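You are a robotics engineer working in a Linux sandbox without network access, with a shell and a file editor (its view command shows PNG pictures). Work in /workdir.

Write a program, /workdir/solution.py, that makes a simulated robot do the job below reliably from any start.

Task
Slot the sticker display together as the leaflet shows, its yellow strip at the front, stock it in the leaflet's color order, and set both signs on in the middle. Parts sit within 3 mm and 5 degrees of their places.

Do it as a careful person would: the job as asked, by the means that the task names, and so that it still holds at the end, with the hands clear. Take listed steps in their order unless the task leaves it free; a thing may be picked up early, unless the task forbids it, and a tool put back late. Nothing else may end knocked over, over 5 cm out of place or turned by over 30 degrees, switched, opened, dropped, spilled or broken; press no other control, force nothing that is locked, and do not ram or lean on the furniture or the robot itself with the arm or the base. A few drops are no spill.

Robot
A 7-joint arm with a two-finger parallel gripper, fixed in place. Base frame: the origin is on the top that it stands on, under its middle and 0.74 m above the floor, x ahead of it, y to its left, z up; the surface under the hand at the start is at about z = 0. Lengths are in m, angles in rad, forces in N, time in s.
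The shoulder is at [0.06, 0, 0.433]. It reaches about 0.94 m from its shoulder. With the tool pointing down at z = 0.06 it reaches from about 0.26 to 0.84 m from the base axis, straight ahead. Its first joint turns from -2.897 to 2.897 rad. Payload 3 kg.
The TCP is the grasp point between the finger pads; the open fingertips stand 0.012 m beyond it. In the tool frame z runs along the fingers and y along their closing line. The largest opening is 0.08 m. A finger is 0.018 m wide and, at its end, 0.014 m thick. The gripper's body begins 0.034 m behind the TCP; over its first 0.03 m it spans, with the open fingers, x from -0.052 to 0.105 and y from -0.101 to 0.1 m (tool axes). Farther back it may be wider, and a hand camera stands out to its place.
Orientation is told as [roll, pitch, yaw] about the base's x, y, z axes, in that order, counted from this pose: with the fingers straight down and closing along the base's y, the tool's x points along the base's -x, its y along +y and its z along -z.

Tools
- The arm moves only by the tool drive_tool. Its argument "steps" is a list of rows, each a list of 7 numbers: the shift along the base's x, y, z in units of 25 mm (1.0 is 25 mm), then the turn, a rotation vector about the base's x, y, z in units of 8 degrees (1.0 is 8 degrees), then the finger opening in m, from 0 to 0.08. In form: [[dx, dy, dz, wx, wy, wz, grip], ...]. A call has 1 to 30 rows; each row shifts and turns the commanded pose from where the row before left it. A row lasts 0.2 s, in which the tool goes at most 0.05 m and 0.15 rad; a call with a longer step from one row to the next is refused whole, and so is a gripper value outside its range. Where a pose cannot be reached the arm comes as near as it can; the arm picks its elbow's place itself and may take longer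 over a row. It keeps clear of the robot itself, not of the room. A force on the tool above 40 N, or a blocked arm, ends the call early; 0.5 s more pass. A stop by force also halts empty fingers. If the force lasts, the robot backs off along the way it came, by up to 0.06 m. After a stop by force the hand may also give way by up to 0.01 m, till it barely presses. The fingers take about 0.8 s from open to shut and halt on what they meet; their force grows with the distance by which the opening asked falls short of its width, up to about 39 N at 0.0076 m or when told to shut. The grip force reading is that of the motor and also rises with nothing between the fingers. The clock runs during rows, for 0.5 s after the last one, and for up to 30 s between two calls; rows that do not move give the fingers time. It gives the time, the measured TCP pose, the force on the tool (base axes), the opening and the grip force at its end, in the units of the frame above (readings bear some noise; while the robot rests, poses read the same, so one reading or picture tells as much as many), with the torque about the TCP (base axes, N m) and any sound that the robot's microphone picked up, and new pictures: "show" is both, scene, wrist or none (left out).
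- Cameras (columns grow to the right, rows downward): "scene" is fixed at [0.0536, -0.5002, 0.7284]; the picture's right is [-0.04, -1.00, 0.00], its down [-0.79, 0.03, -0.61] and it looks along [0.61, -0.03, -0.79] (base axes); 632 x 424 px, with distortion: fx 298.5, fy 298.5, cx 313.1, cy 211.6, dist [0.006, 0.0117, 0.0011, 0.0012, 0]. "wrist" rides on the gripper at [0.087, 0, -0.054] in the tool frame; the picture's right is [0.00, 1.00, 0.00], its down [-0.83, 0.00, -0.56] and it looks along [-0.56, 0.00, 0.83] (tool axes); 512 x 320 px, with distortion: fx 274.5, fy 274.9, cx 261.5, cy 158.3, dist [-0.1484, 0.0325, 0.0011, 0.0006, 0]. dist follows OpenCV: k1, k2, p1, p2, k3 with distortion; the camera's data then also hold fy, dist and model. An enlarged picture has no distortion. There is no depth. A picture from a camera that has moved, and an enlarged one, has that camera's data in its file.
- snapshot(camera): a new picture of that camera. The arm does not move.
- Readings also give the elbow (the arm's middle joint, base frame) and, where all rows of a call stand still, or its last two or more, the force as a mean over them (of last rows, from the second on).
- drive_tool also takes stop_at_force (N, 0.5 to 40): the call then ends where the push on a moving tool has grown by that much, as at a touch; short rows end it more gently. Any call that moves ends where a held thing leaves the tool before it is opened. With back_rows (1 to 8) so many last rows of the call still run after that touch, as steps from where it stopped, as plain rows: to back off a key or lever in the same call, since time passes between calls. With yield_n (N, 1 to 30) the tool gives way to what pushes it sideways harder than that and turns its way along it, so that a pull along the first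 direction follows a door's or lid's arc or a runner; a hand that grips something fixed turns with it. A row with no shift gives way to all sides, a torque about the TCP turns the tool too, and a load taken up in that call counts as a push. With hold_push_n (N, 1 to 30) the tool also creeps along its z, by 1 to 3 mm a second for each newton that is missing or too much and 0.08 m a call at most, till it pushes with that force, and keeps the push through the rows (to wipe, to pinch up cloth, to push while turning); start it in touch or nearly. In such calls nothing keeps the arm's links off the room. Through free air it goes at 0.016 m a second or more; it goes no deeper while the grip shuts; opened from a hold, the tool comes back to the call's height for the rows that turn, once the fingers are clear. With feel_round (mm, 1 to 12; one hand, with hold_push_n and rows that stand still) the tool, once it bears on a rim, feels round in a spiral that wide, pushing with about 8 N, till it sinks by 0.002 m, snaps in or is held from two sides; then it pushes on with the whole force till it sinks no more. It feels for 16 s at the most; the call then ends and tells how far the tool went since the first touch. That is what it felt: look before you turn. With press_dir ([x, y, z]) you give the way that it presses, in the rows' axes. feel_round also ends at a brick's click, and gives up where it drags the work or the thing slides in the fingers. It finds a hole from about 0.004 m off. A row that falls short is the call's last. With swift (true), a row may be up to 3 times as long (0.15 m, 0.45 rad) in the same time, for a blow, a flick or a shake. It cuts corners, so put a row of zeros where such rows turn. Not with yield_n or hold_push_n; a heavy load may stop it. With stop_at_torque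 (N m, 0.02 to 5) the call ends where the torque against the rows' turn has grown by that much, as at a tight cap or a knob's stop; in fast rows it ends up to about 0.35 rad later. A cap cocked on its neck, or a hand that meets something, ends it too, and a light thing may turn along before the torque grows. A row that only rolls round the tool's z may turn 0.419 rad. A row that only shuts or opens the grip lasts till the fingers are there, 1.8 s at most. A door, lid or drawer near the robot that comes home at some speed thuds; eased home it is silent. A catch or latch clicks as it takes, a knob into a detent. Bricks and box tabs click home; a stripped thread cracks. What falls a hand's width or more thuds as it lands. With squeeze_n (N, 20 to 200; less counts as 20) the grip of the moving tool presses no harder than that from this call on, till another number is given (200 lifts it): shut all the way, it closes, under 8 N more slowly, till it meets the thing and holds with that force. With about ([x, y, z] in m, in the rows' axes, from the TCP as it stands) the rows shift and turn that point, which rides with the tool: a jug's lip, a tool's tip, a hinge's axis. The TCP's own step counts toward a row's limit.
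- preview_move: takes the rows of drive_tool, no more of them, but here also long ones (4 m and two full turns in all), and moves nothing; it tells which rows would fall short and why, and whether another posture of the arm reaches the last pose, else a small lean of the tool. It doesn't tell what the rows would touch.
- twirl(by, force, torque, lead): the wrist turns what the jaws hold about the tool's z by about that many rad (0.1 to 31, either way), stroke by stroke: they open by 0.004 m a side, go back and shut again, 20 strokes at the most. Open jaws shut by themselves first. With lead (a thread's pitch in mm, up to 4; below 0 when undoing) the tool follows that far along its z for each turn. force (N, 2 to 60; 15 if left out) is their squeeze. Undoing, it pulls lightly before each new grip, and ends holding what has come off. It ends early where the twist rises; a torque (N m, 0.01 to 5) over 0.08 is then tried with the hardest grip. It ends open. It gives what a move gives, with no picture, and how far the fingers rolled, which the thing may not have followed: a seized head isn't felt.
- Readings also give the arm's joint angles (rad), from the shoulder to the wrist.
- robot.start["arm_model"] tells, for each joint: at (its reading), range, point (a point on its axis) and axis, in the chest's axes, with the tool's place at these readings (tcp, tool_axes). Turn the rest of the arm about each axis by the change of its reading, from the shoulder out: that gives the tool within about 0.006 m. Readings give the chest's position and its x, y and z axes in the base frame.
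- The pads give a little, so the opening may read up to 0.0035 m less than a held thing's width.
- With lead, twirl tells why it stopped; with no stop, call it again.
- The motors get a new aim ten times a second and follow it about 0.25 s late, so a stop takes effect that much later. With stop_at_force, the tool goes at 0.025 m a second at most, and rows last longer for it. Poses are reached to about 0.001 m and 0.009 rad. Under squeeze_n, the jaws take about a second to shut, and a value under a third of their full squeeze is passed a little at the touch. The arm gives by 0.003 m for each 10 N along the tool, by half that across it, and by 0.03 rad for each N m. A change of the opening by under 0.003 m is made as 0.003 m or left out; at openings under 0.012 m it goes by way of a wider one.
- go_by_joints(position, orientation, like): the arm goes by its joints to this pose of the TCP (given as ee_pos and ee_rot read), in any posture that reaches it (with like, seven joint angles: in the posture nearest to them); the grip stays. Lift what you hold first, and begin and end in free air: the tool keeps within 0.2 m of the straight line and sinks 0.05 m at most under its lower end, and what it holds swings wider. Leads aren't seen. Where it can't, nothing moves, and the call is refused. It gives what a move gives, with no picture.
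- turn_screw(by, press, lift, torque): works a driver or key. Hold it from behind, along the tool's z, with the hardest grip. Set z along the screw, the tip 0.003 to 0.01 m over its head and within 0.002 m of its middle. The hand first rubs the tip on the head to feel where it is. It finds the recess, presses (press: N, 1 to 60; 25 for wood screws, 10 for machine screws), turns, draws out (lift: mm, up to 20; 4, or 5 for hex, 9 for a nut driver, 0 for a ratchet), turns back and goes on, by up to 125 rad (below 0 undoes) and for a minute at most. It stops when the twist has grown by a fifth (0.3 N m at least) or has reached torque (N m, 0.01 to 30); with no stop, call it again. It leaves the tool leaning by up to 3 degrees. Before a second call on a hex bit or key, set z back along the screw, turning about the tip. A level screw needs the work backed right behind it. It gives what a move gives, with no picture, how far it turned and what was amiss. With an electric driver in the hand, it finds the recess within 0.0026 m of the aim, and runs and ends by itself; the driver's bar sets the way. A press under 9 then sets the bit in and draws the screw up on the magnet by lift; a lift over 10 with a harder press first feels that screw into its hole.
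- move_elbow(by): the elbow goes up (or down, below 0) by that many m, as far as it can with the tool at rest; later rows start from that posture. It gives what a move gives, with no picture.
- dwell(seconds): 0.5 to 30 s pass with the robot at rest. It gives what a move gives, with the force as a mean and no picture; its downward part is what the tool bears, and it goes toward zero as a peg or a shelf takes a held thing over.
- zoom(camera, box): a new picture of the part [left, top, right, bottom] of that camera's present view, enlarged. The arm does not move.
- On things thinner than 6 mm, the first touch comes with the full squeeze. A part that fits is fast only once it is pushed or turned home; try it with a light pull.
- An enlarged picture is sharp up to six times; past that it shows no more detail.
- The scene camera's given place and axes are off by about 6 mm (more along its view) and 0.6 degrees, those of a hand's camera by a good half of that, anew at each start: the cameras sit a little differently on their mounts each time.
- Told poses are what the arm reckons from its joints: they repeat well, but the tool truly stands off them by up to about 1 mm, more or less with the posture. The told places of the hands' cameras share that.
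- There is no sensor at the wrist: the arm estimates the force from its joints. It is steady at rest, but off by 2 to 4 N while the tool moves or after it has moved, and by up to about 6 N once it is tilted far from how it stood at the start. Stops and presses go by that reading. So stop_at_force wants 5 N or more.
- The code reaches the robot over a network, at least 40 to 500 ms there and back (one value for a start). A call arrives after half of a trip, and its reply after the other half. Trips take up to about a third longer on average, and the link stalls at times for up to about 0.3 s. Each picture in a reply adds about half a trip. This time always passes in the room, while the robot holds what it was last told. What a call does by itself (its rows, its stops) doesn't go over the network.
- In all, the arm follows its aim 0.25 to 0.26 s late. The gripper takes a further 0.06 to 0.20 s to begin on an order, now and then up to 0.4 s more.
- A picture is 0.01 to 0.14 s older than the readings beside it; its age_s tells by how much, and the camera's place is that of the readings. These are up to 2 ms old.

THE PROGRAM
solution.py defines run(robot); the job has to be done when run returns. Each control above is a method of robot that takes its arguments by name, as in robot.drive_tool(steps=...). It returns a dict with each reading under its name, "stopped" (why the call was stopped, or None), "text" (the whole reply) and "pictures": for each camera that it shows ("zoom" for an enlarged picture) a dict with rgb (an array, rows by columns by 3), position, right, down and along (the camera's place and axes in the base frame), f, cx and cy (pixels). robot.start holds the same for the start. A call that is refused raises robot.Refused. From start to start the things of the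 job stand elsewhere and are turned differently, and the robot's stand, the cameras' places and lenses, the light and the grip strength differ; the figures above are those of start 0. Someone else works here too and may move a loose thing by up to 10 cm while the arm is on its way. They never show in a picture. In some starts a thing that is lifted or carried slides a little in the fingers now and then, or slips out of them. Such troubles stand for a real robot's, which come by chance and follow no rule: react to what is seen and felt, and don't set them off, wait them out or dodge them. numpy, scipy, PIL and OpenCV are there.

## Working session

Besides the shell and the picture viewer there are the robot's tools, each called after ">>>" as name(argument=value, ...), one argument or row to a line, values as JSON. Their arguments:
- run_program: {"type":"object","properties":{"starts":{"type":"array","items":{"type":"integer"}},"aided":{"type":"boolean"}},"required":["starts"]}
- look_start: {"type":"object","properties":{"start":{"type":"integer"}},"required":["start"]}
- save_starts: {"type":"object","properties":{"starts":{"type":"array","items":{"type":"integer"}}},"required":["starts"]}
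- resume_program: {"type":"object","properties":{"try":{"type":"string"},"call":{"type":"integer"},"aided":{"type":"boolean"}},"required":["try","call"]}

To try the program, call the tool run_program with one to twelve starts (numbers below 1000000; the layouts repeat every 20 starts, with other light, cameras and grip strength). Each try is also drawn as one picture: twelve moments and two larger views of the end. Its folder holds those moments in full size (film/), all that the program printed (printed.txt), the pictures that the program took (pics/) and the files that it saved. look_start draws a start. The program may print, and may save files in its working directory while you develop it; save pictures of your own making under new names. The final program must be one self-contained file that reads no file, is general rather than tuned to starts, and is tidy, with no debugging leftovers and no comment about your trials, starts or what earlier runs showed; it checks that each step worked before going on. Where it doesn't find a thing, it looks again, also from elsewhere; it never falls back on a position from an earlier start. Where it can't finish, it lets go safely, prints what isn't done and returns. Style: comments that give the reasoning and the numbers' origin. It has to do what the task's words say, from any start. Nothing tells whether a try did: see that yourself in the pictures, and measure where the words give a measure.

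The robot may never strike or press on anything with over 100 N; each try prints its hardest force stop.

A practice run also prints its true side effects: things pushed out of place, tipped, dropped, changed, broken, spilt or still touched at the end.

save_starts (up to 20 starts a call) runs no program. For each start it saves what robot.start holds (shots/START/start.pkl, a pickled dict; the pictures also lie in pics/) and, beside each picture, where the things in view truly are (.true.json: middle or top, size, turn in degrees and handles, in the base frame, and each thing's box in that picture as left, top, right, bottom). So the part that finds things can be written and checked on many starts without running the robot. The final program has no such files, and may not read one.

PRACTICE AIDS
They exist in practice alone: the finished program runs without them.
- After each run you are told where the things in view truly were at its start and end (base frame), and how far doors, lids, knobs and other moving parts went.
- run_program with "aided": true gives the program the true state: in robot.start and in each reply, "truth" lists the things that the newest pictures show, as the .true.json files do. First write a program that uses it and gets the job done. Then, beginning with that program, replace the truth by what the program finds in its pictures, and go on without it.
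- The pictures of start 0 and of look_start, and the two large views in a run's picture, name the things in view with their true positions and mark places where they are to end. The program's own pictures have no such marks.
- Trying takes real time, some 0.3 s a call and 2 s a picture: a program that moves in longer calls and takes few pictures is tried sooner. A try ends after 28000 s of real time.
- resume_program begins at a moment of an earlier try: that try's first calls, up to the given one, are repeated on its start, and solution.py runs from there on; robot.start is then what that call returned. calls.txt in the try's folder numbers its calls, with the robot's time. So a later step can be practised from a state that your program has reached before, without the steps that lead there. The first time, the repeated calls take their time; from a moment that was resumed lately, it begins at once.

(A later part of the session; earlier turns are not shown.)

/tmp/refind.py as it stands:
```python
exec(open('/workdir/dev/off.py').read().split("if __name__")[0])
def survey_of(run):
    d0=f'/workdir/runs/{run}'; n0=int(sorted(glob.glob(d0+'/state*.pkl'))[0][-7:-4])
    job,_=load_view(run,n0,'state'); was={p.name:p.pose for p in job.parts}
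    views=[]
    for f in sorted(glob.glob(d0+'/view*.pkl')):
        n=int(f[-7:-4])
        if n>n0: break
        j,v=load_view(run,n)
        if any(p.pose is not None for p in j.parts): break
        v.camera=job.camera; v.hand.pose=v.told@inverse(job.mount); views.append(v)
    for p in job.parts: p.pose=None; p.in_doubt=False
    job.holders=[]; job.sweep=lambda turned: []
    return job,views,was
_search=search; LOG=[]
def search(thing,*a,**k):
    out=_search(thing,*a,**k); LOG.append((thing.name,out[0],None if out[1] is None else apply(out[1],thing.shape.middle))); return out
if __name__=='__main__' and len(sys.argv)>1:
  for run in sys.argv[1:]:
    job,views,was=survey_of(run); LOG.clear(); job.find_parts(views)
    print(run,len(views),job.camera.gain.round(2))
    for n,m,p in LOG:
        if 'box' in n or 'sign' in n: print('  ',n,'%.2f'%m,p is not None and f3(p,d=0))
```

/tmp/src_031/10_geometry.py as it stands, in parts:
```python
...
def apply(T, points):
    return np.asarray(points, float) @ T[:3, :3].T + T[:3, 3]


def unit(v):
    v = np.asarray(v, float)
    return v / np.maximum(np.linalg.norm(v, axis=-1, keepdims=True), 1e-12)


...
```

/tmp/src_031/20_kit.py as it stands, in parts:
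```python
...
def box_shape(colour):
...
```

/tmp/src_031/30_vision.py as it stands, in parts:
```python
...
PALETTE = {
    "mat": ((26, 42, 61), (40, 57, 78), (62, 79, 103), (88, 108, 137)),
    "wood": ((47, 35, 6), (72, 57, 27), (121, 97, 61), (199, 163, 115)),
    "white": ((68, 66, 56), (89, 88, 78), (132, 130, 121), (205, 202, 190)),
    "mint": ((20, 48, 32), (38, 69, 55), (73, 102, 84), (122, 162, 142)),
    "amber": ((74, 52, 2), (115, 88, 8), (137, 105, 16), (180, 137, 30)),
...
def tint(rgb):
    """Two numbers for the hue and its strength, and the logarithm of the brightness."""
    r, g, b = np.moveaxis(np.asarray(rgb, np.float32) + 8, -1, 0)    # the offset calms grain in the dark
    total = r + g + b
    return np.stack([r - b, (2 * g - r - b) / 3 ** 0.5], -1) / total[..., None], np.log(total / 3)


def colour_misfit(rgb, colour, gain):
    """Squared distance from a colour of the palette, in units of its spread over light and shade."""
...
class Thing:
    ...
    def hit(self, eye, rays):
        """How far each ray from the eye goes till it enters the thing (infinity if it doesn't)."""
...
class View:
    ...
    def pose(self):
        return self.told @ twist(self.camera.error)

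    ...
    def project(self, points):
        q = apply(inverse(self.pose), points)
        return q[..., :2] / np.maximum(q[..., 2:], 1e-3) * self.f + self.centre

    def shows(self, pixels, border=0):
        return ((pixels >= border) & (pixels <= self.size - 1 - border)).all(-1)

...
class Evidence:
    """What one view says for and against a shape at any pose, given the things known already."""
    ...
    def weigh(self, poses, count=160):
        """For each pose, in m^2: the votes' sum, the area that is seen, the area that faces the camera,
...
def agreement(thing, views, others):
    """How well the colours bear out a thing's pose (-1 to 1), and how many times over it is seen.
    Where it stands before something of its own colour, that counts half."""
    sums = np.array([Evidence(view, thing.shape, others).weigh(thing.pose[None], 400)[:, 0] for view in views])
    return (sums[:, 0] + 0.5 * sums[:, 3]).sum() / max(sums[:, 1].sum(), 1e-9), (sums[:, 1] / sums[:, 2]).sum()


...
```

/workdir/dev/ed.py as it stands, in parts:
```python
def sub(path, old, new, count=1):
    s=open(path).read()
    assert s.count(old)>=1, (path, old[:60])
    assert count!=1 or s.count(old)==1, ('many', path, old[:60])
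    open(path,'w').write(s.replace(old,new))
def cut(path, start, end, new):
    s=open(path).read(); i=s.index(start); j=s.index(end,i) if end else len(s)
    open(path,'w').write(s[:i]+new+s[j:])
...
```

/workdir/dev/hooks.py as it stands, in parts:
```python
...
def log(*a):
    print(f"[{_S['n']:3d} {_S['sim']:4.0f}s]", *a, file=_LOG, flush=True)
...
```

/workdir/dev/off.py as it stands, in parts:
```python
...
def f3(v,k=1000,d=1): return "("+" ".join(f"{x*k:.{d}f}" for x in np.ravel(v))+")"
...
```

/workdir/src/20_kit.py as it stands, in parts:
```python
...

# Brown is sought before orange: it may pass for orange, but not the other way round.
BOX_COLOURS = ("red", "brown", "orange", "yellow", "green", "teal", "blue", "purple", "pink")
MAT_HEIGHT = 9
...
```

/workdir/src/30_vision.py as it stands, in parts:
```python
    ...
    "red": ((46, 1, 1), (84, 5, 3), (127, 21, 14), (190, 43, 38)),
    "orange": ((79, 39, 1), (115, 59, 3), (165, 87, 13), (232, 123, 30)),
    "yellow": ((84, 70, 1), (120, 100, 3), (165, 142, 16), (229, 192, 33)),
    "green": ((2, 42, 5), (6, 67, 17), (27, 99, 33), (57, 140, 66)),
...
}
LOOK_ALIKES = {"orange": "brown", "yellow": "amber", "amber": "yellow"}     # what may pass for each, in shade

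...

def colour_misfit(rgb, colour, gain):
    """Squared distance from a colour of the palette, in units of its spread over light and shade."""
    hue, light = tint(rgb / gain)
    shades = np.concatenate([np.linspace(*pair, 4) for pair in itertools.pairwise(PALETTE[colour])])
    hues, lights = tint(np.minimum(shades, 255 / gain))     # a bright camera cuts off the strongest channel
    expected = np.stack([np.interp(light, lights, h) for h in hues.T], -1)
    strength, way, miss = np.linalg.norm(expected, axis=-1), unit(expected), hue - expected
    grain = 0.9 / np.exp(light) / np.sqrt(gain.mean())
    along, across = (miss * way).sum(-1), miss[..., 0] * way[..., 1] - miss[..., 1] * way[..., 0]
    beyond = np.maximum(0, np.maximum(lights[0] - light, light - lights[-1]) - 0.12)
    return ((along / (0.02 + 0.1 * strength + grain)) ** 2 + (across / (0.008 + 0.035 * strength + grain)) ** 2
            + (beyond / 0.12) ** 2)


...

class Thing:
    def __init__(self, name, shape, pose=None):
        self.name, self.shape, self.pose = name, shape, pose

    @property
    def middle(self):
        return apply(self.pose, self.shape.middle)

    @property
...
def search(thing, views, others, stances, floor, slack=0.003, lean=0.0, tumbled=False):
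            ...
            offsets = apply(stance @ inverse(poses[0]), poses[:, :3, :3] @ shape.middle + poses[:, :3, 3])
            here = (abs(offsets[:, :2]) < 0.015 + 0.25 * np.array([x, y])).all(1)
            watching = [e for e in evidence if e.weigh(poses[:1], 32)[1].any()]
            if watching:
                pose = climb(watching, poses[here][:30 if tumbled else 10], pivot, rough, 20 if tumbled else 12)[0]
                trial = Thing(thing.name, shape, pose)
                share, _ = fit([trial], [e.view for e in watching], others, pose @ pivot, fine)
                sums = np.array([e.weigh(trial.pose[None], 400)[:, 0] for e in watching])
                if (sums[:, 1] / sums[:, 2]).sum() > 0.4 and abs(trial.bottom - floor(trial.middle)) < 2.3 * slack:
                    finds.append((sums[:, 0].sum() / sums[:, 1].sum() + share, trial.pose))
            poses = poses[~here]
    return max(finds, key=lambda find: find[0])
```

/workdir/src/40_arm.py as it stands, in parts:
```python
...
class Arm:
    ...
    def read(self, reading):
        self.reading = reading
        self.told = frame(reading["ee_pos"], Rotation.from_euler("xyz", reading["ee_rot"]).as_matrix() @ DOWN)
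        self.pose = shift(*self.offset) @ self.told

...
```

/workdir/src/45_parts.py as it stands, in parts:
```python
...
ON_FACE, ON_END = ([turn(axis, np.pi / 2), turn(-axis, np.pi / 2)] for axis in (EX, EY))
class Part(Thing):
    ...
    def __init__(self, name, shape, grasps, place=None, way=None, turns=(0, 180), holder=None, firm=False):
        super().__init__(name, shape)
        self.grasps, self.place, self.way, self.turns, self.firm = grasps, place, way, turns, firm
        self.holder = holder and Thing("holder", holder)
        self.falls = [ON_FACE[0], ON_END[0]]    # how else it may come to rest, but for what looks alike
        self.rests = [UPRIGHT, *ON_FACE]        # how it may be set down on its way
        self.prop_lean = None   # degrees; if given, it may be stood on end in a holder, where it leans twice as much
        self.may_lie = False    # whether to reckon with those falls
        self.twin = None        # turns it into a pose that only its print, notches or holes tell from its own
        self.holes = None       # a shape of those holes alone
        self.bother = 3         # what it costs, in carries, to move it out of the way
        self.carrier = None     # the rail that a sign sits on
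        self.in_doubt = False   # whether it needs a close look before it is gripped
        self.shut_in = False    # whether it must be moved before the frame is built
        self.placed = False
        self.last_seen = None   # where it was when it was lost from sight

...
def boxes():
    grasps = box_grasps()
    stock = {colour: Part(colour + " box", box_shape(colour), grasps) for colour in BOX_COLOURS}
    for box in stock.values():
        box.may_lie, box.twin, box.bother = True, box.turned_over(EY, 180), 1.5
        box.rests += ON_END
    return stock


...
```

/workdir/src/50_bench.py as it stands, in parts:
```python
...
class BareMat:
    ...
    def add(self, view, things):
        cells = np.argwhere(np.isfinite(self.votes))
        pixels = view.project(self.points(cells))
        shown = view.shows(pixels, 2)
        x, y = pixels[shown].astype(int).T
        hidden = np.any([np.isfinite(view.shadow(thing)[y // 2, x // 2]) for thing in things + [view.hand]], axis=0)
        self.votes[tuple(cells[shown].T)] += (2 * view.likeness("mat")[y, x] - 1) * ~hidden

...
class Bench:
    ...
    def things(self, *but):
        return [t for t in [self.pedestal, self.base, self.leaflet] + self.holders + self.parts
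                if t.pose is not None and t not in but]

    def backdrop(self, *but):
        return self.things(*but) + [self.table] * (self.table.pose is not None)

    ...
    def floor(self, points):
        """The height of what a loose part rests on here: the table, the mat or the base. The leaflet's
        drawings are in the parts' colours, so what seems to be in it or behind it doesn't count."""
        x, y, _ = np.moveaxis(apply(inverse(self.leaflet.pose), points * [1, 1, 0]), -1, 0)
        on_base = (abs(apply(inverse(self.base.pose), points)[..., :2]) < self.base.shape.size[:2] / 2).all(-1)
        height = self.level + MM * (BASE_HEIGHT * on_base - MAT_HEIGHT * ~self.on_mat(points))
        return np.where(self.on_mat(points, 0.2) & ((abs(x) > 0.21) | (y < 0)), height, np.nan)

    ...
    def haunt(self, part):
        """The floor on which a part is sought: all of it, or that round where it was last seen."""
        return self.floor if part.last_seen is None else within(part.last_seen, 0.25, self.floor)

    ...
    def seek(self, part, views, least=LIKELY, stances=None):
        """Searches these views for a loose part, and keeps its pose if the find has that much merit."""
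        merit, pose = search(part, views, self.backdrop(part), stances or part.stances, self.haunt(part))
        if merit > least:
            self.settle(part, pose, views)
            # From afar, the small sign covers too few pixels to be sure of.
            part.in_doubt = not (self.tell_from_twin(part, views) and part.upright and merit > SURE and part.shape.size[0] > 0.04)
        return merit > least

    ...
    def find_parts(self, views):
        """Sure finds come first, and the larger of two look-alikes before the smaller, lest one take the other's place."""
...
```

```bash
cd /workdir; cat src/40_arm.py; cat dev/ed.py
```

```text
# ----------------------------------------------------------------------------
# The arm
# ----------------------------------------------------------------------------

DOWN = np.diag([-1.0, 1.0, -1.0])     # the tool's axes where ee_rot reads zero
ROW_SHIFT, ROW_TURN = 0.025, 8 * DEG  # the units of a row of drive_tool
TIP = 0.012                           # the fingertips stand this far beyond the TCP
OPEN = 0.08


class Trouble(Exception):
    """A step did not work; the message says what was seen or felt."""


@functools.lru_cache
def hand_blocks(gap):
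    """The hand as blocks (low and high corner, tool frame), measured in side views of it."""
    inner = gap / 2 / MM
    finger = [((-9, inner, -6), (9, inner + 14.5, 12)),         # pad and tip
              ((-10, inner + 6, -11), (10, inner + 18.5, -6)),  # the slant above it
              ((-10, inner + 8, -16), (10, inner + 22.5, -11)),
              ((-11, inner + 8, -34), (11, inner + 26.5, -16))]
    blocks = finger + [((x0, -y1, z0), (x1, -y0, z1)) for (x0, y0, z0), (x1, y1, z1) in finger]
    blocks += [((-24, -102, -60), (24, 102, -34)),              # body
               ((-33, -104, -130), (33, 104, -60)),
               ((-53, -45, -93), (-26, 45, -55)),               # housing behind it
               ((69, -14, -91), (106, 14, -54)),                # camera
               ((30, -7, -106), (80, 7, -70)),                  # its stalk
               ((-60, -60, -280), (60, 60, -105))]              # wrist
    return np.array(blocks, float) * MM


def distances_to_wrist(points, tool):
    """The forearm ends in a knob of 0.055 m radius, 0.207 m behind the TCP and 0.122 m off the tool's axis.
    Which way it stands off depends on the elbow, which the arm places itself, so all ways count."""
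    offsets = points - tool[:3, 3] + 0.207 * tool[:3, 2]
    along = offsets @ tool[:3, 2]
    aside = np.sqrt(np.maximum((offsets ** 2).sum(1) - along ** 2, 0.122 ** 2))
    return np.hypot(aside - 0.122, along) - 0.055


def lowest(tools, blocks):
    """The height of each block's lowest corner, for one tool pose or many."""
    up = tools[..., None, 2, :3]
    return tools[..., None, 2, 3] + np.minimum(up * blocks[:, 0], up * blocks[:, 1]).sum(-1)


@functools.cache
def fingers_shape(gap):
    """The fingers (gap in mm) and the body as the hand camera sees them: they hide things, and the
    rim of each black pad is a landmark on the tool."""
    shape = Shape("white", 1000.0)
    for low, high in hand_blocks(gap * MM)[:9] / MM:
        shape.solid(corners_of(low - [1, 0.4, 0], high + [0, 0.4, 0]))
    shape.edge_step = 0.2
    for out in (EY, -EY):
        corner = 9 * EX + (gap / 2 + 9.4) * out + 9.4 * EZ
        shape.edge(corner - EZ, corner - 14 * EZ, EX, EX, bright=out)
        shape.edge(corner - out, corner - 9 * out, EX, EX, bright=EZ)
    return shape


def lean_of(T):
    return np.arccos(np.clip(-T[..., 2, 2], -1, 1))


def yaw_of(T):
    """What is left of a tool pose without its lean: a turn about the vertical."""
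    return np.arctan2(-T[..., 1, 0] - T[..., 0, 1], T[..., 1, 1] - T[..., 0, 0])


def tool_pose(position, lean=(0, 0, 0), yaw=0.0):
    return frame(position, Rotation.from_rotvec(lean).as_matrix() @ turn(EZ, yaw)[:3, :3] @ DOWN)


class Kinematics:
    """The chain that robot.start describes. It only sorts out poses that the arm can't take."""

    def __init__(self, start):
        model, chest = start["arm_model"], np.array(start["chest position"])
        self.at = np.array(model["at"])
        self.low, self.high = np.array(model["range"]).T
        self.middle = (self.low + self.high) / 2
        self.points = np.array(model["point"]) + chest
        self.axes = unit(model["axis"])
        self.tool = frame(model["tcp"] + chest, Rotation.from_matrix(np.transpose(model["tool_axes"])).as_matrix())
        self.shoulder = self.points[1]
        wrist = apply(inverse(self.tool), self.points[5])
        self.wrist_back, self.wrist_aside = -wrist[2], np.linalg.norm(wrist[:2])
        folded = self.at + (np.arange(7) == 3) * (self.high[3] - 0.1 - self.at[3])
        self.nearest = np.linalg.norm(self.forward(folded[None])[1][0, 5] - self.shoulder)

    def forward(self, joints):
        """Tool poses, and each joint's point and axis, for rows of joint angles."""
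        R, t = np.tile(np.eye(3), (len(joints), 1, 1)), np.zeros((len(joints), 3))
        points, axes = [], []
        for i, (point, axis) in enumerate(zip(self.points, self.axes)):
            points.append(R @ point + t)
            axes.append(R @ axis)
            R = R @ Rotation.from_rotvec(np.outer(joints[:, i] - self.at[i], axis)).as_matrix()
            t = points[-1] - R @ point
        tools = np.tile(np.eye(4), (len(joints), 1, 1))
        tools[:, :3, :3], tools[:, :3, 3] = R @ self.tool[:3, :3], R @ self.tool[:3, 3] + t
        return tools, np.stack(points, 1), np.stack(axes, 1)

    def wrist_turn(self, T):
        """The last joint's angle for this pose, roughly; it has no wrap inside its range."""
        angle = np.arctan2(T[..., 1, 3] - self.shoulder[1], T[..., 0, 3] - self.shoulder[0]) - yaw_of(T)
        return self.middle[6] + (angle - self.middle[6] + np.pi) % (2 * np.pi) - np.pi

    def solve(self, poses, spare=0.06):
        """Joint angles with the elbow up, and whether each pose is reached, spare rad off the stops."""
        poses = np.array(poses)
        joints = np.array([[heading(T[:3, 3] - self.shoulder), 0.5, 0, 1.9, 0, 0.7, self.wrist_turn(T)]
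                           for T in poses])
        low, high = self.low + spare, self.high - spare
        low[3] = 0.5    # the arm is straight at 0.47: beyond that the elbow would snap through
        for k in range(40):
            tools, points, axes = self.forward(joints)
            spin = Rotation.from_matrix(poses[:, :3, :3] @ tools[:, :3, :3].transpose(0, 2, 1)).as_rotvec()
            error = np.c_[poses[:, :3, 3] - tools[:, :3, 3], 0.2 * spin]
            reached = np.linalg.norm(error, axis=1) < 0.001
            if reached.all():
                break
            J = np.concatenate([np.cross(axes, tools[:, None, :3, 3] - points), 0.2 * axes], 2)
            ease = np.where((joints <= low) | (joints >= high), 0.2, 1.0) * [1, 1, 0.3, 1, 0.6, 1, 1]
            J = J * ease[:, :, None]
            damped = J.transpose(0, 2, 1) @ J + (2e-3 if k < 8 else 5e-5) * np.eye(6)
            step = ease * (J @ np.linalg.solve(damped, error[:, :, None]))[:, :, 0]
            step *= np.minimum(1, 0.4 / np.maximum(abs(step).max(1, keepdims=True), 1e-9))
            joints = np.clip(joints + step, low, high)
        return joints, reached

    def eased(self, T, most=45 * DEG):
        """Near its own base the arm can't fold enough for an upright hand: this leans it outward as far as needed."""
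        out = unit((T[:3, 3] - self.shoulder) * [1, 1, 0])
        for lean in np.arange(0, np.clip(most, 0.01, 45 * DEG), 1.5 * DEG):
            axes = turn(np.cross(EZ, out), lean)[:3, :3] @ T[:3, :3]
            wrist = T[:3, 3] - self.wrist_back * axes[:, 2] - self.wrist_aside * unit(out - (out @ axes[:, 2]) * axes[:, 2])
            if np.linalg.norm(wrist - self.shoulder) > self.nearest:
                break
        return frame(T[:3, 3], axes)

    def swing(self, A, B, step=0.03):
        """Poses on the way from A to B, turning the way that keeps the last joint in its range."""
        ends = [np.r_[T[:3, 3], unit(np.cross(-EZ, T[:3, 2])) * lean_of(T), self.wrist_turn(T)] for T in (A, B)]
        change = ends[1] - ends[0]
        count = 1 + int(max(np.linalg.norm(change[:3]), 0.25 * np.linalg.norm(change[3:])) / step)
        return [tool_pose(e[:3], e[3:6], heading(e[:3] - self.shoulder) - e[6])
                for e in np.linspace(*ends, count + 1)[1:]]


class Arm:
    """Moves in the base frame, on top of drive_tool's relative rows."""

    def __init__(self, robot):
        self.robot = robot
        self.chain = Kinematics(robot.start)
        self.grip = OPEN
        self.offset = np.zeros(3)     # from the readings to where the pictures put the hand
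        self.read(robot.start)
        # Rows add to the commanded pose, which no reading tells. The hand stands up to 0.5 mm off it, anew
        # after each move, so rows reckoned from the readings would add that error to the next one.
        self.aim = self.told

    def read(self, reading):
        self.reading = reading
        self.told = frame(reading["ee_pos"], Rotation.from_euler("xyz", reading["ee_rot"]).as_matrix() @ DOWN)
        self.pose = shift(*self.offset) @ self.told

    @property
    def gap(self):
        return self.reading["finger_gap"]

    @property
    def commanded(self):
        return shift(*self.offset) @ self.aim

    def drive(self, ends, **options):
        """One call, with a row for each of these poses (as the readings would tell them)."""
        legs = list(itertools.pairwise([self.aim, *ends]))
        rows = [[*(B[:3, 3] - A[:3, 3]) / ROW_SHIFT, *Rotation.from_matrix(B[:3, :3] @ A[:3, :3].T).as_rotvec() / ROW_TURN,
                 self.grip] for A, B in legs]
        self.read(self.robot.drive_tool(steps=np.array(rows).tolist(), **options))
        stopped = self.reading["stopped"]
        if not stopped:
            self.aim = ends[-1]
        elif "row's line" in stopped:
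            spots = [between(A, B, share) for A, B in legs for share in np.linspace(0, 1, 6)]
            self.aim = min(spots, key=lambda T: np.linalg.norm((T - self.told)[:3, 3]))
        else:
            self.aim = self.told
        return stopped

    def follow(self, path, pace=0.045, spin=0.14, **options):
        """Goes through these poses at so many m and rad a row, at most. Returns why it stopped, or None."""
        ends, feeling = [self.aim], "stop_at_force" in options
        path = shift(*-self.offset) @ np.array(path)
        for T, following in itertools.zip_longest(path, path[1:]):
            last = ends[-1]
            need = (np.array(apart(last, T)) / [pace, spin]).max()
            # In free air, a corner gets a row's end but a gentle bend needn't.
            if feeling or following is None or need > 0.5 or (
                    need > 0.02 and unit((T - last)[:3, 3]) @ unit((following - T)[:3, 3]) < 0.95):
                ends += [between(last, T, share) for share in np.linspace(0, 1, 2 + int(need))[1:]]
        for first in range(1, len(ends), 30):
            if self.drive(ends[first:first + 30], **options):
                return self.reading["stopped"]
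        if not feeling:     # the readings slowly correct the aim; twice their scatter off, they overrule it
            off = (np.array(apart(self.aim, self.told)) / [0.0008, 0.007]).max()
            self.aim = between(self.aim, self.told, max(0.2, 1 - 1 / max(off, 1)))
        return None

    def set_grip(self, opening, **options):
        self.grip = float(np.clip(opening, 0, OPEN))
        self.drive([self.aim], **options)

    def unwind(self):
        """Takes the plainest posture for the present pose: the elbow straight over the line to the hand."""
        with contextlib.suppress(self.robot.Refused):
            self.read(self.robot.go_by_joints(position=self.reading["ee_pos"], orientation=self.reading["ee_rot"],
                                              like=[0, 0, 0, 2.0, 0, 0.8, 0]))
            self.aim = self.told


def sub(path, old, new, count=1):
    s=open(path).read()
    assert s.count(old)>=1, (path, old[:60])
    assert count!=1 or s.count(old)==1, ('many', path, old[:60])
    open(path,'w').write(s.replace(old,new))
def cut(path, start, end, new):
    s=open(path).read(); i=s.index(start); j=s.index(end,i) if end else len(s)
    open(path,'w').write(s[:i]+new+s[j:])
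G,K,V,A,P,B,N,J=['/workdir/src/'+f+'.py' for f in ('10_geometry','20_kit','30_vision','40_arm','45_parts','50_bench','55_plans','60_job')]
```

```bash
cd /workdir; cat src/10_geometry.py
```

```text
import collections
import contextlib
import functools
import itertools

import cv2
import numpy as np
from scipy.ndimage import distance_transform_edt, maximum_filter1d
from scipy.optimize import linear_sum_assignment
from scipy.spatial import ConvexHull
from scipy.spatial.transform import Rotation

MM = 0.001
DEG = np.pi / 180
EX, EY, EZ = np.eye(3)


# ----------------------------------------------------------------------------
# Frames: 4 x 4 matrices, metres
# ----------------------------------------------------------------------------

def frame(origin=(0, 0, 0), axes=None):
    T = np.eye(4)
    T[:3, 3] = origin
    if axes is not None:
        T[:3, :3] = axes
    return T


def shift(x=0.0, y=0.0, z=0.0):
    return frame((x, y, z))


def turn(axis, angle):
    return frame(axes=Rotation.from_rotvec(np.asarray(axis, float) * angle).as_matrix())


def twist(six):
    """The frame for a shift (three numbers) and a rotation vector (three more); or many at once."""
    six = np.array(six, float)
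    T = np.zeros(six.shape[:-1] + (4, 4))
    T[..., :3, :3] = Rotation.from_rotvec(six[..., 3:].reshape(-1, 3)).as_matrix().reshape(T[..., :3, :3].shape)
    T[..., :3, 3], T[..., 3, 3] = six[..., :3], 1
    return T


def untwist(T):
    return np.r_[T[:3, 3], Rotation.from_matrix(T[:3, :3]).as_rotvec()]


def inverse(T):
    # Not by the transpose: with that, rounding errors would treble at each refit of a pose.
    return np.linalg.inv(T)


def apply(T, points):
    return np.asarray(points, float) @ T[:3, :3].T + T[:3, 3]


def unit(v):
    v = np.asarray(v, float)
    return v / np.maximum(np.linalg.norm(v, axis=-1, keepdims=True), 1e-12)


def heading(v):
    return np.arctan2(v[1], v[0])


def apart(A, B):
    """Distance and angle between two frames."""
    six = untwist(inverse(A) @ B)
    return np.linalg.norm(six[:3]), np.linalg.norm(six[3:])


def between(A, B, share):
    """The frame that share of the way from A to B, on a straight line and the short way round."""
    spin = Rotation.from_matrix(B[:3, :3] @ A[:3, :3].T).as_rotvec()
    return frame(A[:3, 3] + share * (B[:3, 3] - A[:3, 3]),
                 Rotation.from_rotvec(share * spin).as_matrix() @ A[:3, :3])


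def corners_of(low, high):
    return np.array(list(itertools.product(*zip(low, high))), float)


def distances_to_blocks(points, blocks):
    """From each point to the nearest block (low and high corner); zero if it lies inside."""
    outside = np.maximum(0, np.maximum(blocks[:, None, 0] - points, points - blocks[:, None, 1]))
    return np.sqrt((outside ** 2).sum(2).min(0))


def scatter(count, dimensions):
    """Evenly spread points in the unit square or cube (an additive recurrence: no grid, no clumps)."""
    root = 2.0
    for _ in range(20):
        root = (1 + root) ** (1 / (dimensions + 1))
    return (0.5 + np.outer(np.arange(count), root ** -np.arange(1, dimensions + 1.0))) % 1


class Shape:
    """A rigid thing in its own frame, built in millimetres and kept in metres.

    It has four descriptions: points along its edges and coloured specks on its faces (both
    are matched with pictures), convex solids (they hide what is behind them) and points on
    its skin (for clearances).
    """

    def __init__(self, colour, speck_area=4.0):
        self.colour = colour
        self.speck_area = speck_area
        self.edge_step = 0.4 * speck_area ** 0.5
        # One row per edge point: place, direction, the normals of the two faces that meet
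        # there, and the way to the brighter side where that is known.
        self.edges = np.zeros((0, 5, 3))
        self.specks = np.zeros((0, 2, 3))     # place and normal
        self.paints = np.zeros(0, "U8")       # each speck's colour
        self.solids = []
        self.skin = np.zeros((0, 3))
        self.vertices = np.zeros((0, 3))

    def edge(self, a, b, normal, other, bright=(0, 0, 0)):
        count = max(1, int(np.linalg.norm(b - a) / self.edge_step))
        rows = np.empty((count, 5, 3))
        rows[:, 0] = (a + np.outer((np.arange(count) + 0.5) / count, b - a)) * MM
        rows[:, 1:] = [unit(b - a), normal, other, bright]
        self.edges = np.concatenate([self.edges, rows])

    @staticmethod
    def within(outline, normal, points):
        flat = np.delete(np.eye(3), np.argmax(abs(normal)), axis=1)
        polygon = (outline @ flat).astype(np.float32)
        return np.array([cv2.pointPolygonTest(polygon, tuple(p), False) >= 0 for p in points @ flat], bool)

    def face(self, outline, normal):
        outline = np.array(outline)
        u = unit(outline[1] - outline[0]) if len(outline) == 4 else np.eye(3)[np.argmin(abs(normal))]
        axes = np.array([u, np.cross(normal, u)])
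        flat = (outline - outline[0]) @ axes.T
        size = np.ptp(flat, axis=0)
        points = outline[0] + (flat.min(0) + size * scatter(round(size.prod() / self.speck_area), 2)) @ axes
        points = points[self.within(outline, normal, points)]
        rows = np.stack([points * MM, np.tile(normal, (len(points), 1))], 1)
        self.specks = np.concatenate([self.specks, rows])
        self.paints = np.append(self.paints, [self.colour] * len(points))

    def solid(self, vertices):
        vertices, step = np.array(vertices, float), 2 * self.speck_area ** 0.5
        hull = ConvexHull(vertices)
        self.solids.append(np.unique(np.round(hull.equations, 6), axis=0) * [1, 1, 1, MM])
        self.vertices = np.concatenate([self.vertices, vertices * MM])
        points = [self.skin / MM, vertices]
        for triangle in vertices[hull.simplices]:
            a, b, c = min(itertools.permutations(triangle), key=lambda t: np.linalg.norm(t[2] - t[1]))
            for s in np.linspace(0, 1, int(np.linalg.norm(b - a) / step) + 2):
                p, q = a + s * (b - a), a + s * (c - a)
                points.append(np.linspace(p, q, int(np.linalg.norm(q - p) / step) + 2))
        points = np.concatenate(points)
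        _, first = np.unique(np.round(points / (0.7 * step)), axis=0, return_index=True)
        self.skin = np.concatenate([points[first], vertices]) * MM
        return self

    def prism(self, outline, low, high, axis):
        """Edges and faces of an anticlockwise outline drawn out along x (0), y (1) or z (2)."""
        u, v = np.delete(np.eye(3), axis, axis=0)
        w = np.eye(3)[axis]
        points = [a * u + b * v for a, b in outline]
        steps = [np.subtract(q, p) for p, q in zip(outline, outline[1:] + outline[:1])]
        normals = [unit(d[1] * u - d[0] * v) for d in steps]
        for i, p in enumerate(points):
            q = points[(i + 1) % len(points)]
            self.face([p + low * w, q + low * w, q + high * w, p + high * w], normals[i])
            self.edge(p + low * w, q + low * w, normals[i], -w)
            self.edge(p + high * w, q + high * w, normals[i], w)
            if normals[i] @ normals[i - 1] < 0.9:
                self.edge(p + low * w, p + high * w, normals[i], normals[i - 1])
        self.face([p + low * w for p in points], -w)
        self.face([p + high * w for p in points], w)
        return self

    def block(self, low, high):
        (x0, y0, z0), (x1, y1, z1) = low, high
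        return self.prism([(x0, y0), (x1, y0), (x1, y1), (x0, y1)], z0, z1, 2).solid(corners_of(low, high))

    def plate(self, lower, upper, thickness):
        """A sheet in the x-z plane between two profiles, both given from left to right."""
        self.prism(lower + upper[::-1], -thickness / 2, thickness / 2, 1)
        cuts = sorted({x for x, _ in lower + upper})
        for x0, x1 in zip(cuts, cuts[1:]):
            self.solid([(x, y, np.interp(x + nudge, *zip(*profile)))
                        for x, nudge in ((x0, 1e-6), (x1, -1e-6)) for profile in (lower, upper)
                        for y in (-thickness / 2, thickness / 2)])
        return self

    def mark(self, outline, normal, colour, brightness=0):
        """Print or a hole on a face. No colour: any will do. Its rim counts as an edge where the
        inside is known to be brighter (1) or darker (-1) than the outside."""
        outline = np.array(outline, float)
        on = np.nonzero((self.specks[:, 1] @ normal > 0.9)
                        & (abs((self.specks[:, 0] / MM - outline[0]) @ normal) < 0.5))[0]
        self.paints[on[self.within(outline, normal, self.specks[on, 0] / MM)]] = colour
        for a, b in zip(outline, np.roll(outline, -1, axis=0)) if brightness else ():
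            inward = np.cross(normal, unit(b - a))
            self.edge(a, b, normal, normal, brightness * inward * np.sign(inward @ (outline.mean(0) - a)))
        return self

    def colours(self):
        return [self.colour] + sorted(set(self.paints) - {self.colour, ""})

    def probes(self):
        return Probes(self)

    def corners(self):
        return corners_of(self.vertices.min(0), self.vertices.max(0))

    @property
    def size(self):
        return np.ptp(self.vertices, axis=0)

    @property
    def middle(self):
        return self.corners.mean(0)


class Probes:
    """Places at which a picture is asked about a shape: the specks, which should show their
    colour, and a halo 2 mm outside the edges, which should not where an edge is the outline."""

    def __init__(self, shape):
        specks, paints = shape.specks[shape.paints != ""], shape.paints[shape.paints != ""]
        halo = shape.edges[:, 0] + 2 * MM * unit(shape.edges[:, 2] + shape.edges[:, 3])
        hull = ConvexHull(shape.vertices).equations
        outer = ((halo @ hull[:, :3].T + hull[:, 3]).max(1) > MM) & ~shape.edges[:, 4].any(1)
        self.place = np.r_[specks[:, 0], halo[outer]].astype(np.float32)
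        self.normals = [np.r_[specks[:, 1], shape.edges[outer, k]].astype(np.float32) for k in (2, 3)]
        self.paint = np.r_[[shape.colours.index(paint) for paint in paints], [0] * outer.sum()]
        self.sign = np.r_[[1] * len(specks), [-1] * outer.sum()].astype(np.float32)
        # The halo counts as a band 3 mm wide.
        self.area = np.where(self.sign > 0, shape.speck_area, 3 * shape.edge_step).astype(np.float32) * MM ** 2

    def cover(self, eyes, pick=slice(None)):
        """The area that each probe stands for, as seen from each eye."""
        place = self.place[pick]
        first, second = (eyes @ n[pick].T - (place * n[pick]).sum(1) for n in self.normals)
        distance = np.sqrt((eyes ** 2).sum(1)[:, None] - 2 * eyes @ place.T + (place ** 2).sum(1))
        return self.area[pick] * np.where(self.sign[pick] > 0, np.maximum(first, 0) / distance, first * second < 0)


def oblong(centre, length, width, u=EX, v=EY):
    return [np.array(centre) + i * length / 2 * u + j * width / 2 * v
            for i, j in ((-1, -1), (1, -1), (1, 1), (-1, 1))]


def circle(centre, radius, u=EX, v=EY, count=20):
    return [np.array(centre) + radius * (np.cos(a) * u + np.sin(a) * v)
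            for a in np.arange(count) * 2 * np.pi / count]
```

```bash
cd /workdir; cp -r src /tmp/src_032; cat > /tmp/e1.py <<'EOF'
exec(open('/workdir/dev/ed.py').read())
sub(V,'"orange": ((79, 39, 1), (115, 59, 3), (165, 87, 13), (232, 123, 30)),','"orange": ((79, 41, 6), (115, 63, 13), (165, 91, 25), (232, 127, 44)),')
sub(V,'"yellow": ((84, 70, 1), (120, 100, 3), (165, 142, 16), (229, 192, 33)),','"yellow": ((84, 71, 4), (120, 101, 10), (165, 142, 24), (229, 193, 42)),')
cut(V,'def colour_misfit','class Thing:','''def colour_misfit(rgb, shades, gain):
    """Squared distance from a colour of the palette, in units of its spread over light and shade."""
    hue, light = tint(rgb / gain)
    hues, lights = tint(shades)
    expected = np.stack([np.interp(light, lights, h) for h in hues.T], -1)
    strength, way, miss = np.linalg.norm(expected, axis=-1), unit(expected), hue - expected
    grain = 0.9 / np.exp(light) / np.sqrt(gain.mean())
    along, across = (miss * way).sum(-1), miss[..., 0] * way[..., 1] - miss[..., 1] * way[..., 0]
    beyond = np.maximum(0, np.maximum(lights[0] - light, light - lights[-1]) - 0.12)
    return ((along / (0.02 + 0.1 * strength + grain)) ** 2 + (across / (0.008 + 0.035 * strength + grain)) ** 2
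            + (beyond / 0.12) ** 2)


@functools.cache
def likeness_tables(gain):
    """How well each colour fits, beside the best one (0 to 1), for 64 levels of red, green and blue.
    The levels go by the square root, so they are finer in the dark."""
    rgb, gain, misfits = (np.indices((64, 64, 64), np.float32).reshape(3, -1).T + 0.5) ** 2 / 16, np.float32(gain), {}
    for colour, stages in PALETTE.items():
        shades = np.concatenate([np.linspace(*pair, 4) for pair in itertools.pairwise(stages)])
        # A bright camera may cut off the strongest channel.
        misfits[colour] = np.minimum(*(colour_misfit(rgb, np.minimum(shades, top), gain) for top in (255 / gain, 255)))
    best = np.minimum(np.min(list(misfits.values()), axis=0), 12)
    return {colour: (1 / (1 + np.exp(np.minimum(misfit - best - 3, 30)))).astype(np.float32)
            for colour, misfit in misfits.items()}


''')
EOF
python3 /tmp/e1.py; time python3 /tmp/refind.py 032_start116; ls runs | tail -40 | tr '\n' ' '; df -h /workdir | tail -1
```

```text
032_start116 10 [1.42 1.36 1.33]
   header sign 1.28 (626 137 52)
   red box 1.36 (738 189 41)
   brown box 1.36 (923 33 41)
   orange box 1.31 (763 8 41)
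   yellow box 1.49 (864 51 41)
   green box 1.34 (537 -2 41)
   teal box 0.81 (599 169 40)
   blue box 1.44 (671 -177 41)
   purple box 1.70 (717 -140 41)
   pink box 1.65 (800 -40 41)
   small sign 1.11 (550 59 25)
   header sign 1.32 (626 137 52)
   teal box 1.46 (599 169 40)
   small sign 1.11 (550 59 25)
024_start87 024_start88 024_start89 025_start83 025_start87 025_start88 025_start90 025_start91 025_start92 025_start93 025_start94 025_start95 025_start96 025_start97 025_start98 026_start100 026_start90 026_start91 026_start94 026_start95 026_start96 026_start97 026_start99 027_start97 028_start94 029_start91 030_start91 031_start91 032_start102 032_start103 032_start105 032_start106 032_start107 032_start109 032_start110 032_start111 032_start112 032_start113 032_start114 032_start116 /dev/vda        252G  7.5G   74G  10% /
real	0m29.535s
user	0m31.737s
sys	0m0.240s
```

```bash
cd /workdir; cat > /tmp/ratio.py <<'EOF'
exec(open('/tmp/refind.py').read().split("if __name__=='__main__' and")[0])
def pallor(thing, views, others):
    reds={thing.shape.colour:[], 'white':[]}
    for view in views:
        points, normals = apply(thing.pose, thing.shape.specks[:,0]), thing.shape.specks[:,1] @ thing.pose[:3,:3].T
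        eye=view.pose[:3,3]; rays=unit(points-eye); pix=view.project(points)
        keep=view.shows(pix,1)&((normals*rays).sum(1)<-0.3)&(abs(thing.shape.specks[:,1,1])>0.9)
        for o in others+[view.hand]:
            keep&=o.hit(eye,rays)>np.linalg.norm(points-eye,axis=1)
        for c in reds:
            x,y=np.round(pix[keep&(thing.shape.paints==c)]).astype(int).T
            reds[c]+=list(view.rgb[y,x,0])
    return [ (np.median(v) if len(v) else np.nan,len(v)) for v in reds.values()]
seen=set()
for d in sorted(glob.glob('/workdir/runs/0[23]*'))[::-1]:
    run=os.path.basename(d); s=int(run.split('start')[1])
    if s in seen or not glob.glob(d+'/state*.pkl') or 'RESUMED' in open(d+'/log.txt').read(200): continue
    seen.add(s)
    try: job,views,was=survey_of(run)
    except Exception as e: print(run,'err',e); continue
    if not views: continue
    for p in job.parts: p.pose=was[p.name]
    out=[]
    for n in ('brown box','orange box'):
        p=job.by[n]
        if p.pose is None: out.append('none'); continue
        (a,na),(b,nb)=pallor(p,views,job.things(p))
        ag=[agreement(Thing('x',box_shape(c),p.pose),views,job.backdrop(p))[0] for c in ('brown','orange')]
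        out.append('%s %.2f (%3.0f/%3.0f n %4d) ag %5.2f %5.2f'%(n[0],a/b,a,b,nb,*ag))
    print(run,job.camera.gain.round(2)[0],*out,flush=True)
EOF
time python3 /tmp/ratio.py
```

```text
032_start116 1.42 b 0.86 (150/174 n  611) ag  0.45  0.42 o 0.28 ( 30/107 n  461) ag -0.20 -0.20
032_start114 0.99 b 0.39 ( 57/145 n  494) ag  0.71  0.13 o 0.84 ( 97/116 n  259) ag  0.03  0.66
032_start113 1.06 b 0.40 ( 50/124 n  130) ag  0.68 -0.01 o 0.84 (112/134 n  390) ag  0.04  0.59
032_start112 1.1 b 0.43 ( 64/148 n  464) ag  0.64 -0.00 o 0.90 ( 96/106 n  572) ag  0.22  0.45
032_start111 0.97 b 0.40 ( 36/ 90 n  442) ag  0.63  0.01 o 0.88 ( 96/109 n  612) ag  0.06  0.61
032_start110 1.26 b 0.42 ( 78/186 n  218) ag  0.70 -0.06 o 0.84 (137/164 n  712) ag  0.12  0.53
032_start109 1.13 b 0.45 ( 69/154 n  520) ag  0.67  0.16 o 1.01 ( 97/ 96 n  518) ag -0.18  0.56
032_start107 1.18 b 0.46 ( 66/145 n  400) ag  0.62 -0.09 o nan (nan/nan n    0) ag -0.37  0.74
032_start106 1.13 b 0.38 ( 50/131 n  487) ag  0.65 -0.06 o 0.90 ( 80/ 89 n  650) ag  0.03  0.59
032_start105 0.92 b 0.40 ( 38/ 94 n  385) ag  0.67 -0.10 o 0.87 ( 91/105 n  452) ag  0.09  0.56
032_start103 0.98 b 0.41 ( 42/102 n  574) ag  0.62 -0.01 o 1.03 ( 93/ 90 n  511) ag -0.04  0.62
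032_start102 1.07 b 0.44 ( 59/133 n  972) ag  0.63  0.09 o 0.81 (119/147 n  235) ag  0.03  0.67
026_start99 1.03 b 0.37 ( 46/124 n  269) ag  0.67 -0.13 o 0.87 (131/151 n  260) ag -0.11  0.61
026_start97 1.14 b 0.39 ( 59/153 n  324) ag  0.71  0.11 o 0.81 (130/160 n  130) ag -0.04  0.61
026_start96 1.18 b 0.47 ( 85/182 n  260) ag  0.71 -0.17 o 0.84 (140/167 n  573) ag  0.15  0.54
026_start95 1.47 b 0.42 ( 83/198 n  520) ag  0.69 -0.00 o 0.87 (160/183 n  566) ag  0.22  0.59
026_start94 1.09 b 0.38 ( 58/151 n  484) ag  0.71 -0.07 o 0.80 (105/132 n  260) ag  0.07  0.60
026_start91 1.13 b 0.38 ( 43/112 n  473) ag  0.56 -0.23 o 0.85 (106/125 n  557) ag  0.07  0.59
026_start90 0.92 b 0.44 ( 49/112 n  218) ag  0.66 -0.10 o 0.87 (100/115 n  708) ag  0.13  0.47
026_start100 1.26 b 0.34 ( 56/167 n  328) ag  0.70 -0.18 o 0.79 (123/155 n  520) ag  0.04  0.65
025_start98 1.06 b 0.45 ( 55/123 n  585) ag  0.68  0.18 o 0.92 (124/135 n  308) ag -0.08  0.57
025_start93 1.26 b 0.42 ( 61/145 n  130) ag  0.64 -0.04 o 0.83 (159/192 n  390) ag  0.01  0.55
025_start92 0.9 b 0.38 ( 48/126 n  443) ag  0.72  0.30 o 0.88 ( 80/ 91 n  622) ag  0.13  0.58
025_start88 1.22 b 0.39 ( 66/170 n  130) ag  0.65 -0.19 o 0.84 (109/129 n  522) ag  0.03  0.57
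025_start87 1.21 b 0.36 ( 57/158 n  373) ag  0.76 -0.09 o nan (nan/nan n    0) ag -0.34  0.79
025_start83 1.18 b 0.39 ( 52/132 n  574) ag  0.65 -0.07 o 0.93 (106/114 n  647) ag  0.05  0.63
024_start89 1.08 b 0.38 ( 56/146 n  520) ag  0.72  0.20 o 1.06 ( 88/ 83 n  424) ag -0.15  0.61
024_start86 0.98 b 0.38 ( 41/109 n  496) ag  0.64 -0.12 o 0.93 ( 67/ 72 n  780) ag  0.06  0.57
024_start85 1.15 b 0.40 ( 53/134 n  260) ag  0.64 -0.17 o 0.84 (109/129 n  600) ag  0.19  0.48
024_start84 1.03 b 0.36 ( 50/139 n  238) ag  0.71 -0.02 o nan (nan/nan n    0) ag -0.13  0.66
024_start82 1.26 b 0.37 ( 51/139 n  885) ag  0.74 -0.02 o 0.80 (146/183 n  257) ag  0.04  0.68
024_start81 0.98 b 0.38 ( 50/131 n  293) ag  0.71  0.13 o 0.83 (119/144 n  200) ag -0.06  0.76
024_start80 1.16 b 0.60 ( 84/140 n  314) ag  0.49 -0.18 o 0.89 (120/135 n  520) ag  0.09  0.55
Still running in the background as job /tmp/bash_jobs.1000/ea13746f804d (pid 5747).
```

```bash
cd /workdir; kill -- -$(cat /tmp/bash_jobs.1000/ea13746f804d/pid); tail -n +34 /tmp/bash_jobs.1000/ea13746f804d/stdout; cat > /tmp/r2.py <<'EOF'
import glob
_g=glob.glob
glob.glob=lambda p:_g(p.replace('/workdir/src/','/tmp/src_032/'))
exec(open('/tmp/refind.py').read().split("if __name__=='__main__' and")[0])
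_s2=search
def search(thing,views,others,*a,**k):
    out=_s2(thing,views,others,*a,**k)
    if out[1] is not None:
        t=Thing('x',thing.shape,out[1]); sums=np.array([Evidence(v,thing.shape,others).weigh(out[1][None],400)[:,0] for v in views])
        print(thing.name,'%.2f'%out[0],'ag %.2f seen %.2f'%(sums[:,0].sum()/sums[:,1].sum(),(sums[:,1]/sums[:,2]).sum()),f3(t.middle,d=0),out[1][2,:3].round(1))
    return out
job,views,was=survey_of('032_start116'); job.find_parts(views)
print(f3(apply(was['orange box'],job.by['orange box'].shape.middle)),was['orange box'][2,:3].round(1))
EOF
python3 /tmp/r2.py; grep -n -i "orange" runs/032_start116/log.txt | head -8 | cut -c1-160
```

```text
024_start75 0.99 b 0.43 ( 63/147 n  520) ag  0.65  0.21 o 0.89 (121/136 n  527) ag -0.13  0.57
024_start64 1.0 b 0.48 ( 51/107 n  242) ag  0.66 -0.10 o nan (nan/nan n    0) ag -0.10  0.61
high step 1.41 ag 0.53 seen 5.11 (262 -192 33) [-0.  0.  1.]
header sign 1.31 ag 0.58 seen 6.43 (626 137 52) [-0. -0.  1.]
back panel 1.43 ag 0.64 seen 5.79 (348 -277 33) [-0. -0.  1.]
left side 1.29 ag 0.57 seen 7.37 (427 -67 60) [-0.  0.  1.]
right side 1.29 ag 0.57 seen 7.37 (427 -67 60) [-0.  0.  1.]
low step 1.71 ag 0.77 seen 5.54 (290 -234 21) [ 0. -0.  1.]
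front rail 1.38 ag 0.62 seen 5.64 (425 -355 21) [-0. -0.  1.]
middle rail 1.35 ag 0.58 seen 5.06 (464 -394 20) [-0.  0.  1.]
rear rail 1.30 ag 0.57 seen 5.82 (386 -316 21) [-0.  0.  1.]
red box 1.36 ag 0.58 seen 4.98 (738 189 41) [-0. -0.  1.]
brown box 1.47 ag 0.60 seen 6.73 (763 8 41) [0. 0. 1.]
yellow box 1.28 ag 0.38 seen 5.06 (864 51 41) [-0. -0.  1.]
green box 1.34 ag 0.52 seen 8.57 (537 -2 41) [-0.  0.  1.]
teal box 1.40 ag 0.52 seen 3.64 (599 169 40) [0. 0. 1.]
blue box 1.44 ag 0.65 seen 8.52 (671 -177 41) [-0. -0.  1.]
purple box 1.70 ag 0.85 seen 7.13 (717 -140 41) [-0.  0.  1.]
pink box 1.65 ag 0.84 seen 6.04 (800 -40 41) [-0. -0.  1.]
small sign 1.11 ag 0.50 seen 7.20 (550 59 25) [-0. -0.  1.]
left side 1.29 ag 0.57 seen 7.37 (427 -67 60) [-0.  0.  1.]
right side 1.28 ag 0.55 seen 7.48 (381 -113 60) [0. 0. 1.]
orange box 1.05 ag 0.19 seen 0.94 (599 169 40) [-0. -0.  1.]
yellow box 1.28 ag 0.38 seen 5.06 (864 51 41) [-0. -0.  1.]
small sign 1.11 ag 0.50 seen 7.20 (550 59 25) [-0. -0.  1.]
(599.5 168.2 41.1) [-0. -0.  1.]
89:[201  485s]   track orange box False merit 0.59 (-0.0 0.0 0.0)(0.0 0.0 -0.0)  TRUE-est (2 -227 -0) tilt 0/0 yaw 35
90:[201  485s]   LOST orange box
91:[201  485s]   seek orange box False False 
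92:[203  490s]   seek orange box False False 
93:[205  498s]   seek orange box False False 
94:[208  510s]   seek orange box False False 
96:[221  545s]   seek orange box False False 
97:[232  573s]   seek orange box False False 
```

```bash
cd /workdir; cat > /tmp/e2.py <<'EOF'
exec(open('/workdir/dev/ed.py').read())
sub(V,'''LOOK_ALIKES = {"orange": "brown", "yellow": "amber", "amber": "yellow"}     # what may pass for each, in shade''',
'''# What may pass for each, in shade or with a sheen on it.
LOOK_ALIKES = {"orange": "brown", "brown": "orange", "yellow": "amber", "amber": "yellow"}''')
sub(V,'''                if (sums[:, 1] / sums[:, 2]).sum() > 0.4 and abs(trial.bottom - floor(trial.middle)) < 2.3 * slack:
''','''                seen, rests = (sums[:, 1] / sums[:, 2]).sum() > 0.4, abs(trial.bottom - floor(trial.middle)) < 2.3 * slack
                # A known thing of the same shape would lend it all its edges.
                if seen and rests and all(np.linalg.norm(other.middle - trial.middle) > 0.004 for other in others):
''')
sub(K,'''# Brown is sought before orange: it may pass for orange, but not the other way round.
''','''# Brown is sought before orange, as it passes for orange more easily than the other way round.
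''')
sub(B,'''        merit, pose = search(part, views, self.backdrop(part), stances or part.stances, self.haunt(part))
        if merit > least:
''','''        others = self.backdrop(part)
        merit, pose = search(part, views, others, stances or part.stances, self.haunt(part))
        if merit > least and part.double and part.double.pose is None:
            own, alien = (agreement(Thing(p.name, p.shape, pose), views, others)[0] for p in (part, part.double))
            if own < alien + 0.2:       # the true one fits its own colour better by twice that
                return False
        if merit > least:
''')
sub(P,'''        self.holes = None ''','''        self.double = None      # a part of its shape that may pass for it
        self.holes = None ''')
sub(P,'''        box.rests += ON_END
    return stock''','''        box.rests += ON_END
    stock["brown"].double = stock["orange"]
    return stock''')
EOF
python3 /tmp/e2.py; cat > /tmp/r3.py <<'EOF'
exec(open('/tmp/refind.py').read().split("if __name__=='__main__' and")[0])
PALETTE['orange']=((79, 39, 1), (115, 59, 3), (165, 87, 13), (232, 123, 30))
job,views,was=survey_of('032_start116'); job.find_parts(views)
for n,m,p in LOG:
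    if 'brown' in n or 'orange' in n: print('  ',n,'%.2f'%m,p is not None and f3(p,d=0))
print([(n,f3(job.by[n].middle,d=0)) for n in ('brown box','orange box')])
EOF
python3 /tmp/r3.py
```

```text
   brown box 1.42 (763 8 41)
   orange box 0.00 False
   orange box 0.20 (867 49 31)
   orange box 0.00 False
   orange box 0.00 FalseTraceback (most recent call last):
  File "/tmp/r3.py", line 6, in <module>
    print([(n,f3(job.by[n].middle,d=0)) for n in ('brown box','orange box')])
                 ^^^^^^^^^^^^^^^^
  File "<string>", line 436, in middle
  File "<string>", line 57, in apply
TypeError: 'NoneType' object is not subscriptable
```

```bash
cd /workdir; grep -n -A14 -m1 "SMALL SIGN" runs/032_start107/log.txt | cut -c1-170; grep -n "SMALL SIGN" runs/032_start107/log.txt | tail -3;  grep -A16 "SMALL SIGN" runs/032_start107/log.txt | tail -22 | cut -c1-170
```

```text
61:[148  319s] SMALL SIGN real 474 cpu 44 j3 -0.4
62-[155  341s]   STUDIED small sign True [1.38, 1.37, 1.37] at (25 154 -3) up [0. 0. 1.] 
63-[157  347s]   plan small sign cpu 0.3 None
64-[157  347s] TROUBLE in approach : there is no way to grip the small sign
65-[157  347s]   RECOVER None
66-[159  349s] SMALL SIGN real 499 cpu 47 j3 -0.5
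67-[166  373s]   STUDIED small sign True [1.4, 1.38, 1.36] at (25 154 -3) up [-0. -0.  1.] 
68-[168  378s]   plan small sign cpu 0.3 None
69-[168  378s] TROUBLE in approach : there is no way to grip the small sign
70-[168  378s]   RECOVER None
71-[170  380s] SMALL SIGN real 524 cpu 49 j3 -0.7
72-[174  389s]   unwound [1.082, -0.356, -0.997, 2.217, -0.326, 1.147, 0.255] [-0.009, -0.185, 0.005, 2.227, 0.003, 1.1, -0.002]
73-[179  408s]   STUDIED small sign True [1.37, 1.39, 1.38] at (25 155 -4) up [0. 0. 1.] 
74-[179  408s]   plan small sign cpu 0.3 None
75-[179  408s] TROUBLE in approach : there is no way to grip the small sign
88:[203  478s] SMALL SIGN real 601 cpu 55 j3 -0.9
221:[426  995s] SMALL SIGN real 1197 cpu 118 j3 0.1
230:[445 1053s] SMALL SIGN real 1259 cpu 130 j3 -0.2
[230  547s] ORANGE BOX real 672 cpu 60 j3 0.3
[237  570s]   STUDIED orange box True [1.83, 1.82] at (435 27 -5) up [-1. -0. -0.]  TRUE-est (-0 -1 -0) tilt 90/90 yaw -31
--
[426  995s] SMALL SIGN real 1197 cpu 118 j3 0.1
[433 1019s]   STUDIED small sign True [1.34, 1.31, 1.32] at (25 155 -3) up [-0.  0.  1.] 
[433 1019s]   plan small sign cpu 5.0 small sign
[435 1031s]   plan small sign cpu 4.9 small sign
[437 1038s]   last look 1.26 (0.1 -0.1 0.0)(-0.0 0.0 0.5) 
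[440 1042s]   took small sign (0 0 35) w 36 open 42 gap 35.3 lean 0 roll 0 price 4.23 r 0.48 
[442 1046s]   held merit 1.40 (1.4 0.0 -1.1)(0.0 0.8 -0.0) gap 35.3 
[443 1050s]   lower h=-1.4 off (0.9 0.5) F (-0 1 1)  
[445 1053s]   parked at (158 138 -18) up [0. 0. 1.]
[445 1053s] SMALL SIGN real 1259 cpu 130 j3 -0.2
[449 1060s]   last look 1.44 (0.8 1.8 0.0)(0.0 0.0 -0.4) 
[453 1067s]   took small sign (0 -13 20) w 36 open 54 gap 35.0 lean 48 roll 0 price 5.74 r 0.62 
[455 1073s]   held merit 1.36 (0.2 0.0 -0.0)(-0.0 -0.2 0.0) gap 35.0 
[455 1073s]   display True share 0.68 (-0.0 0.3 0.5)(0.0 -0.0 -0.0)
[456 1077s]   lower h=-0.1 off (-0.0 -0.8) F (1 1 3)  
[459 1081s]   display True share 0.69 (0.0 0.3 -0.1)(0.0 -0.0 0.1)
[459 1081s]   inspect small sign ok 1 merit 1.44 0.4 mm 0.2 deg (0.0 -0.0 -0.1) 
[459 1081s]   RECOVER None
[462 1085s] END real 1298
```

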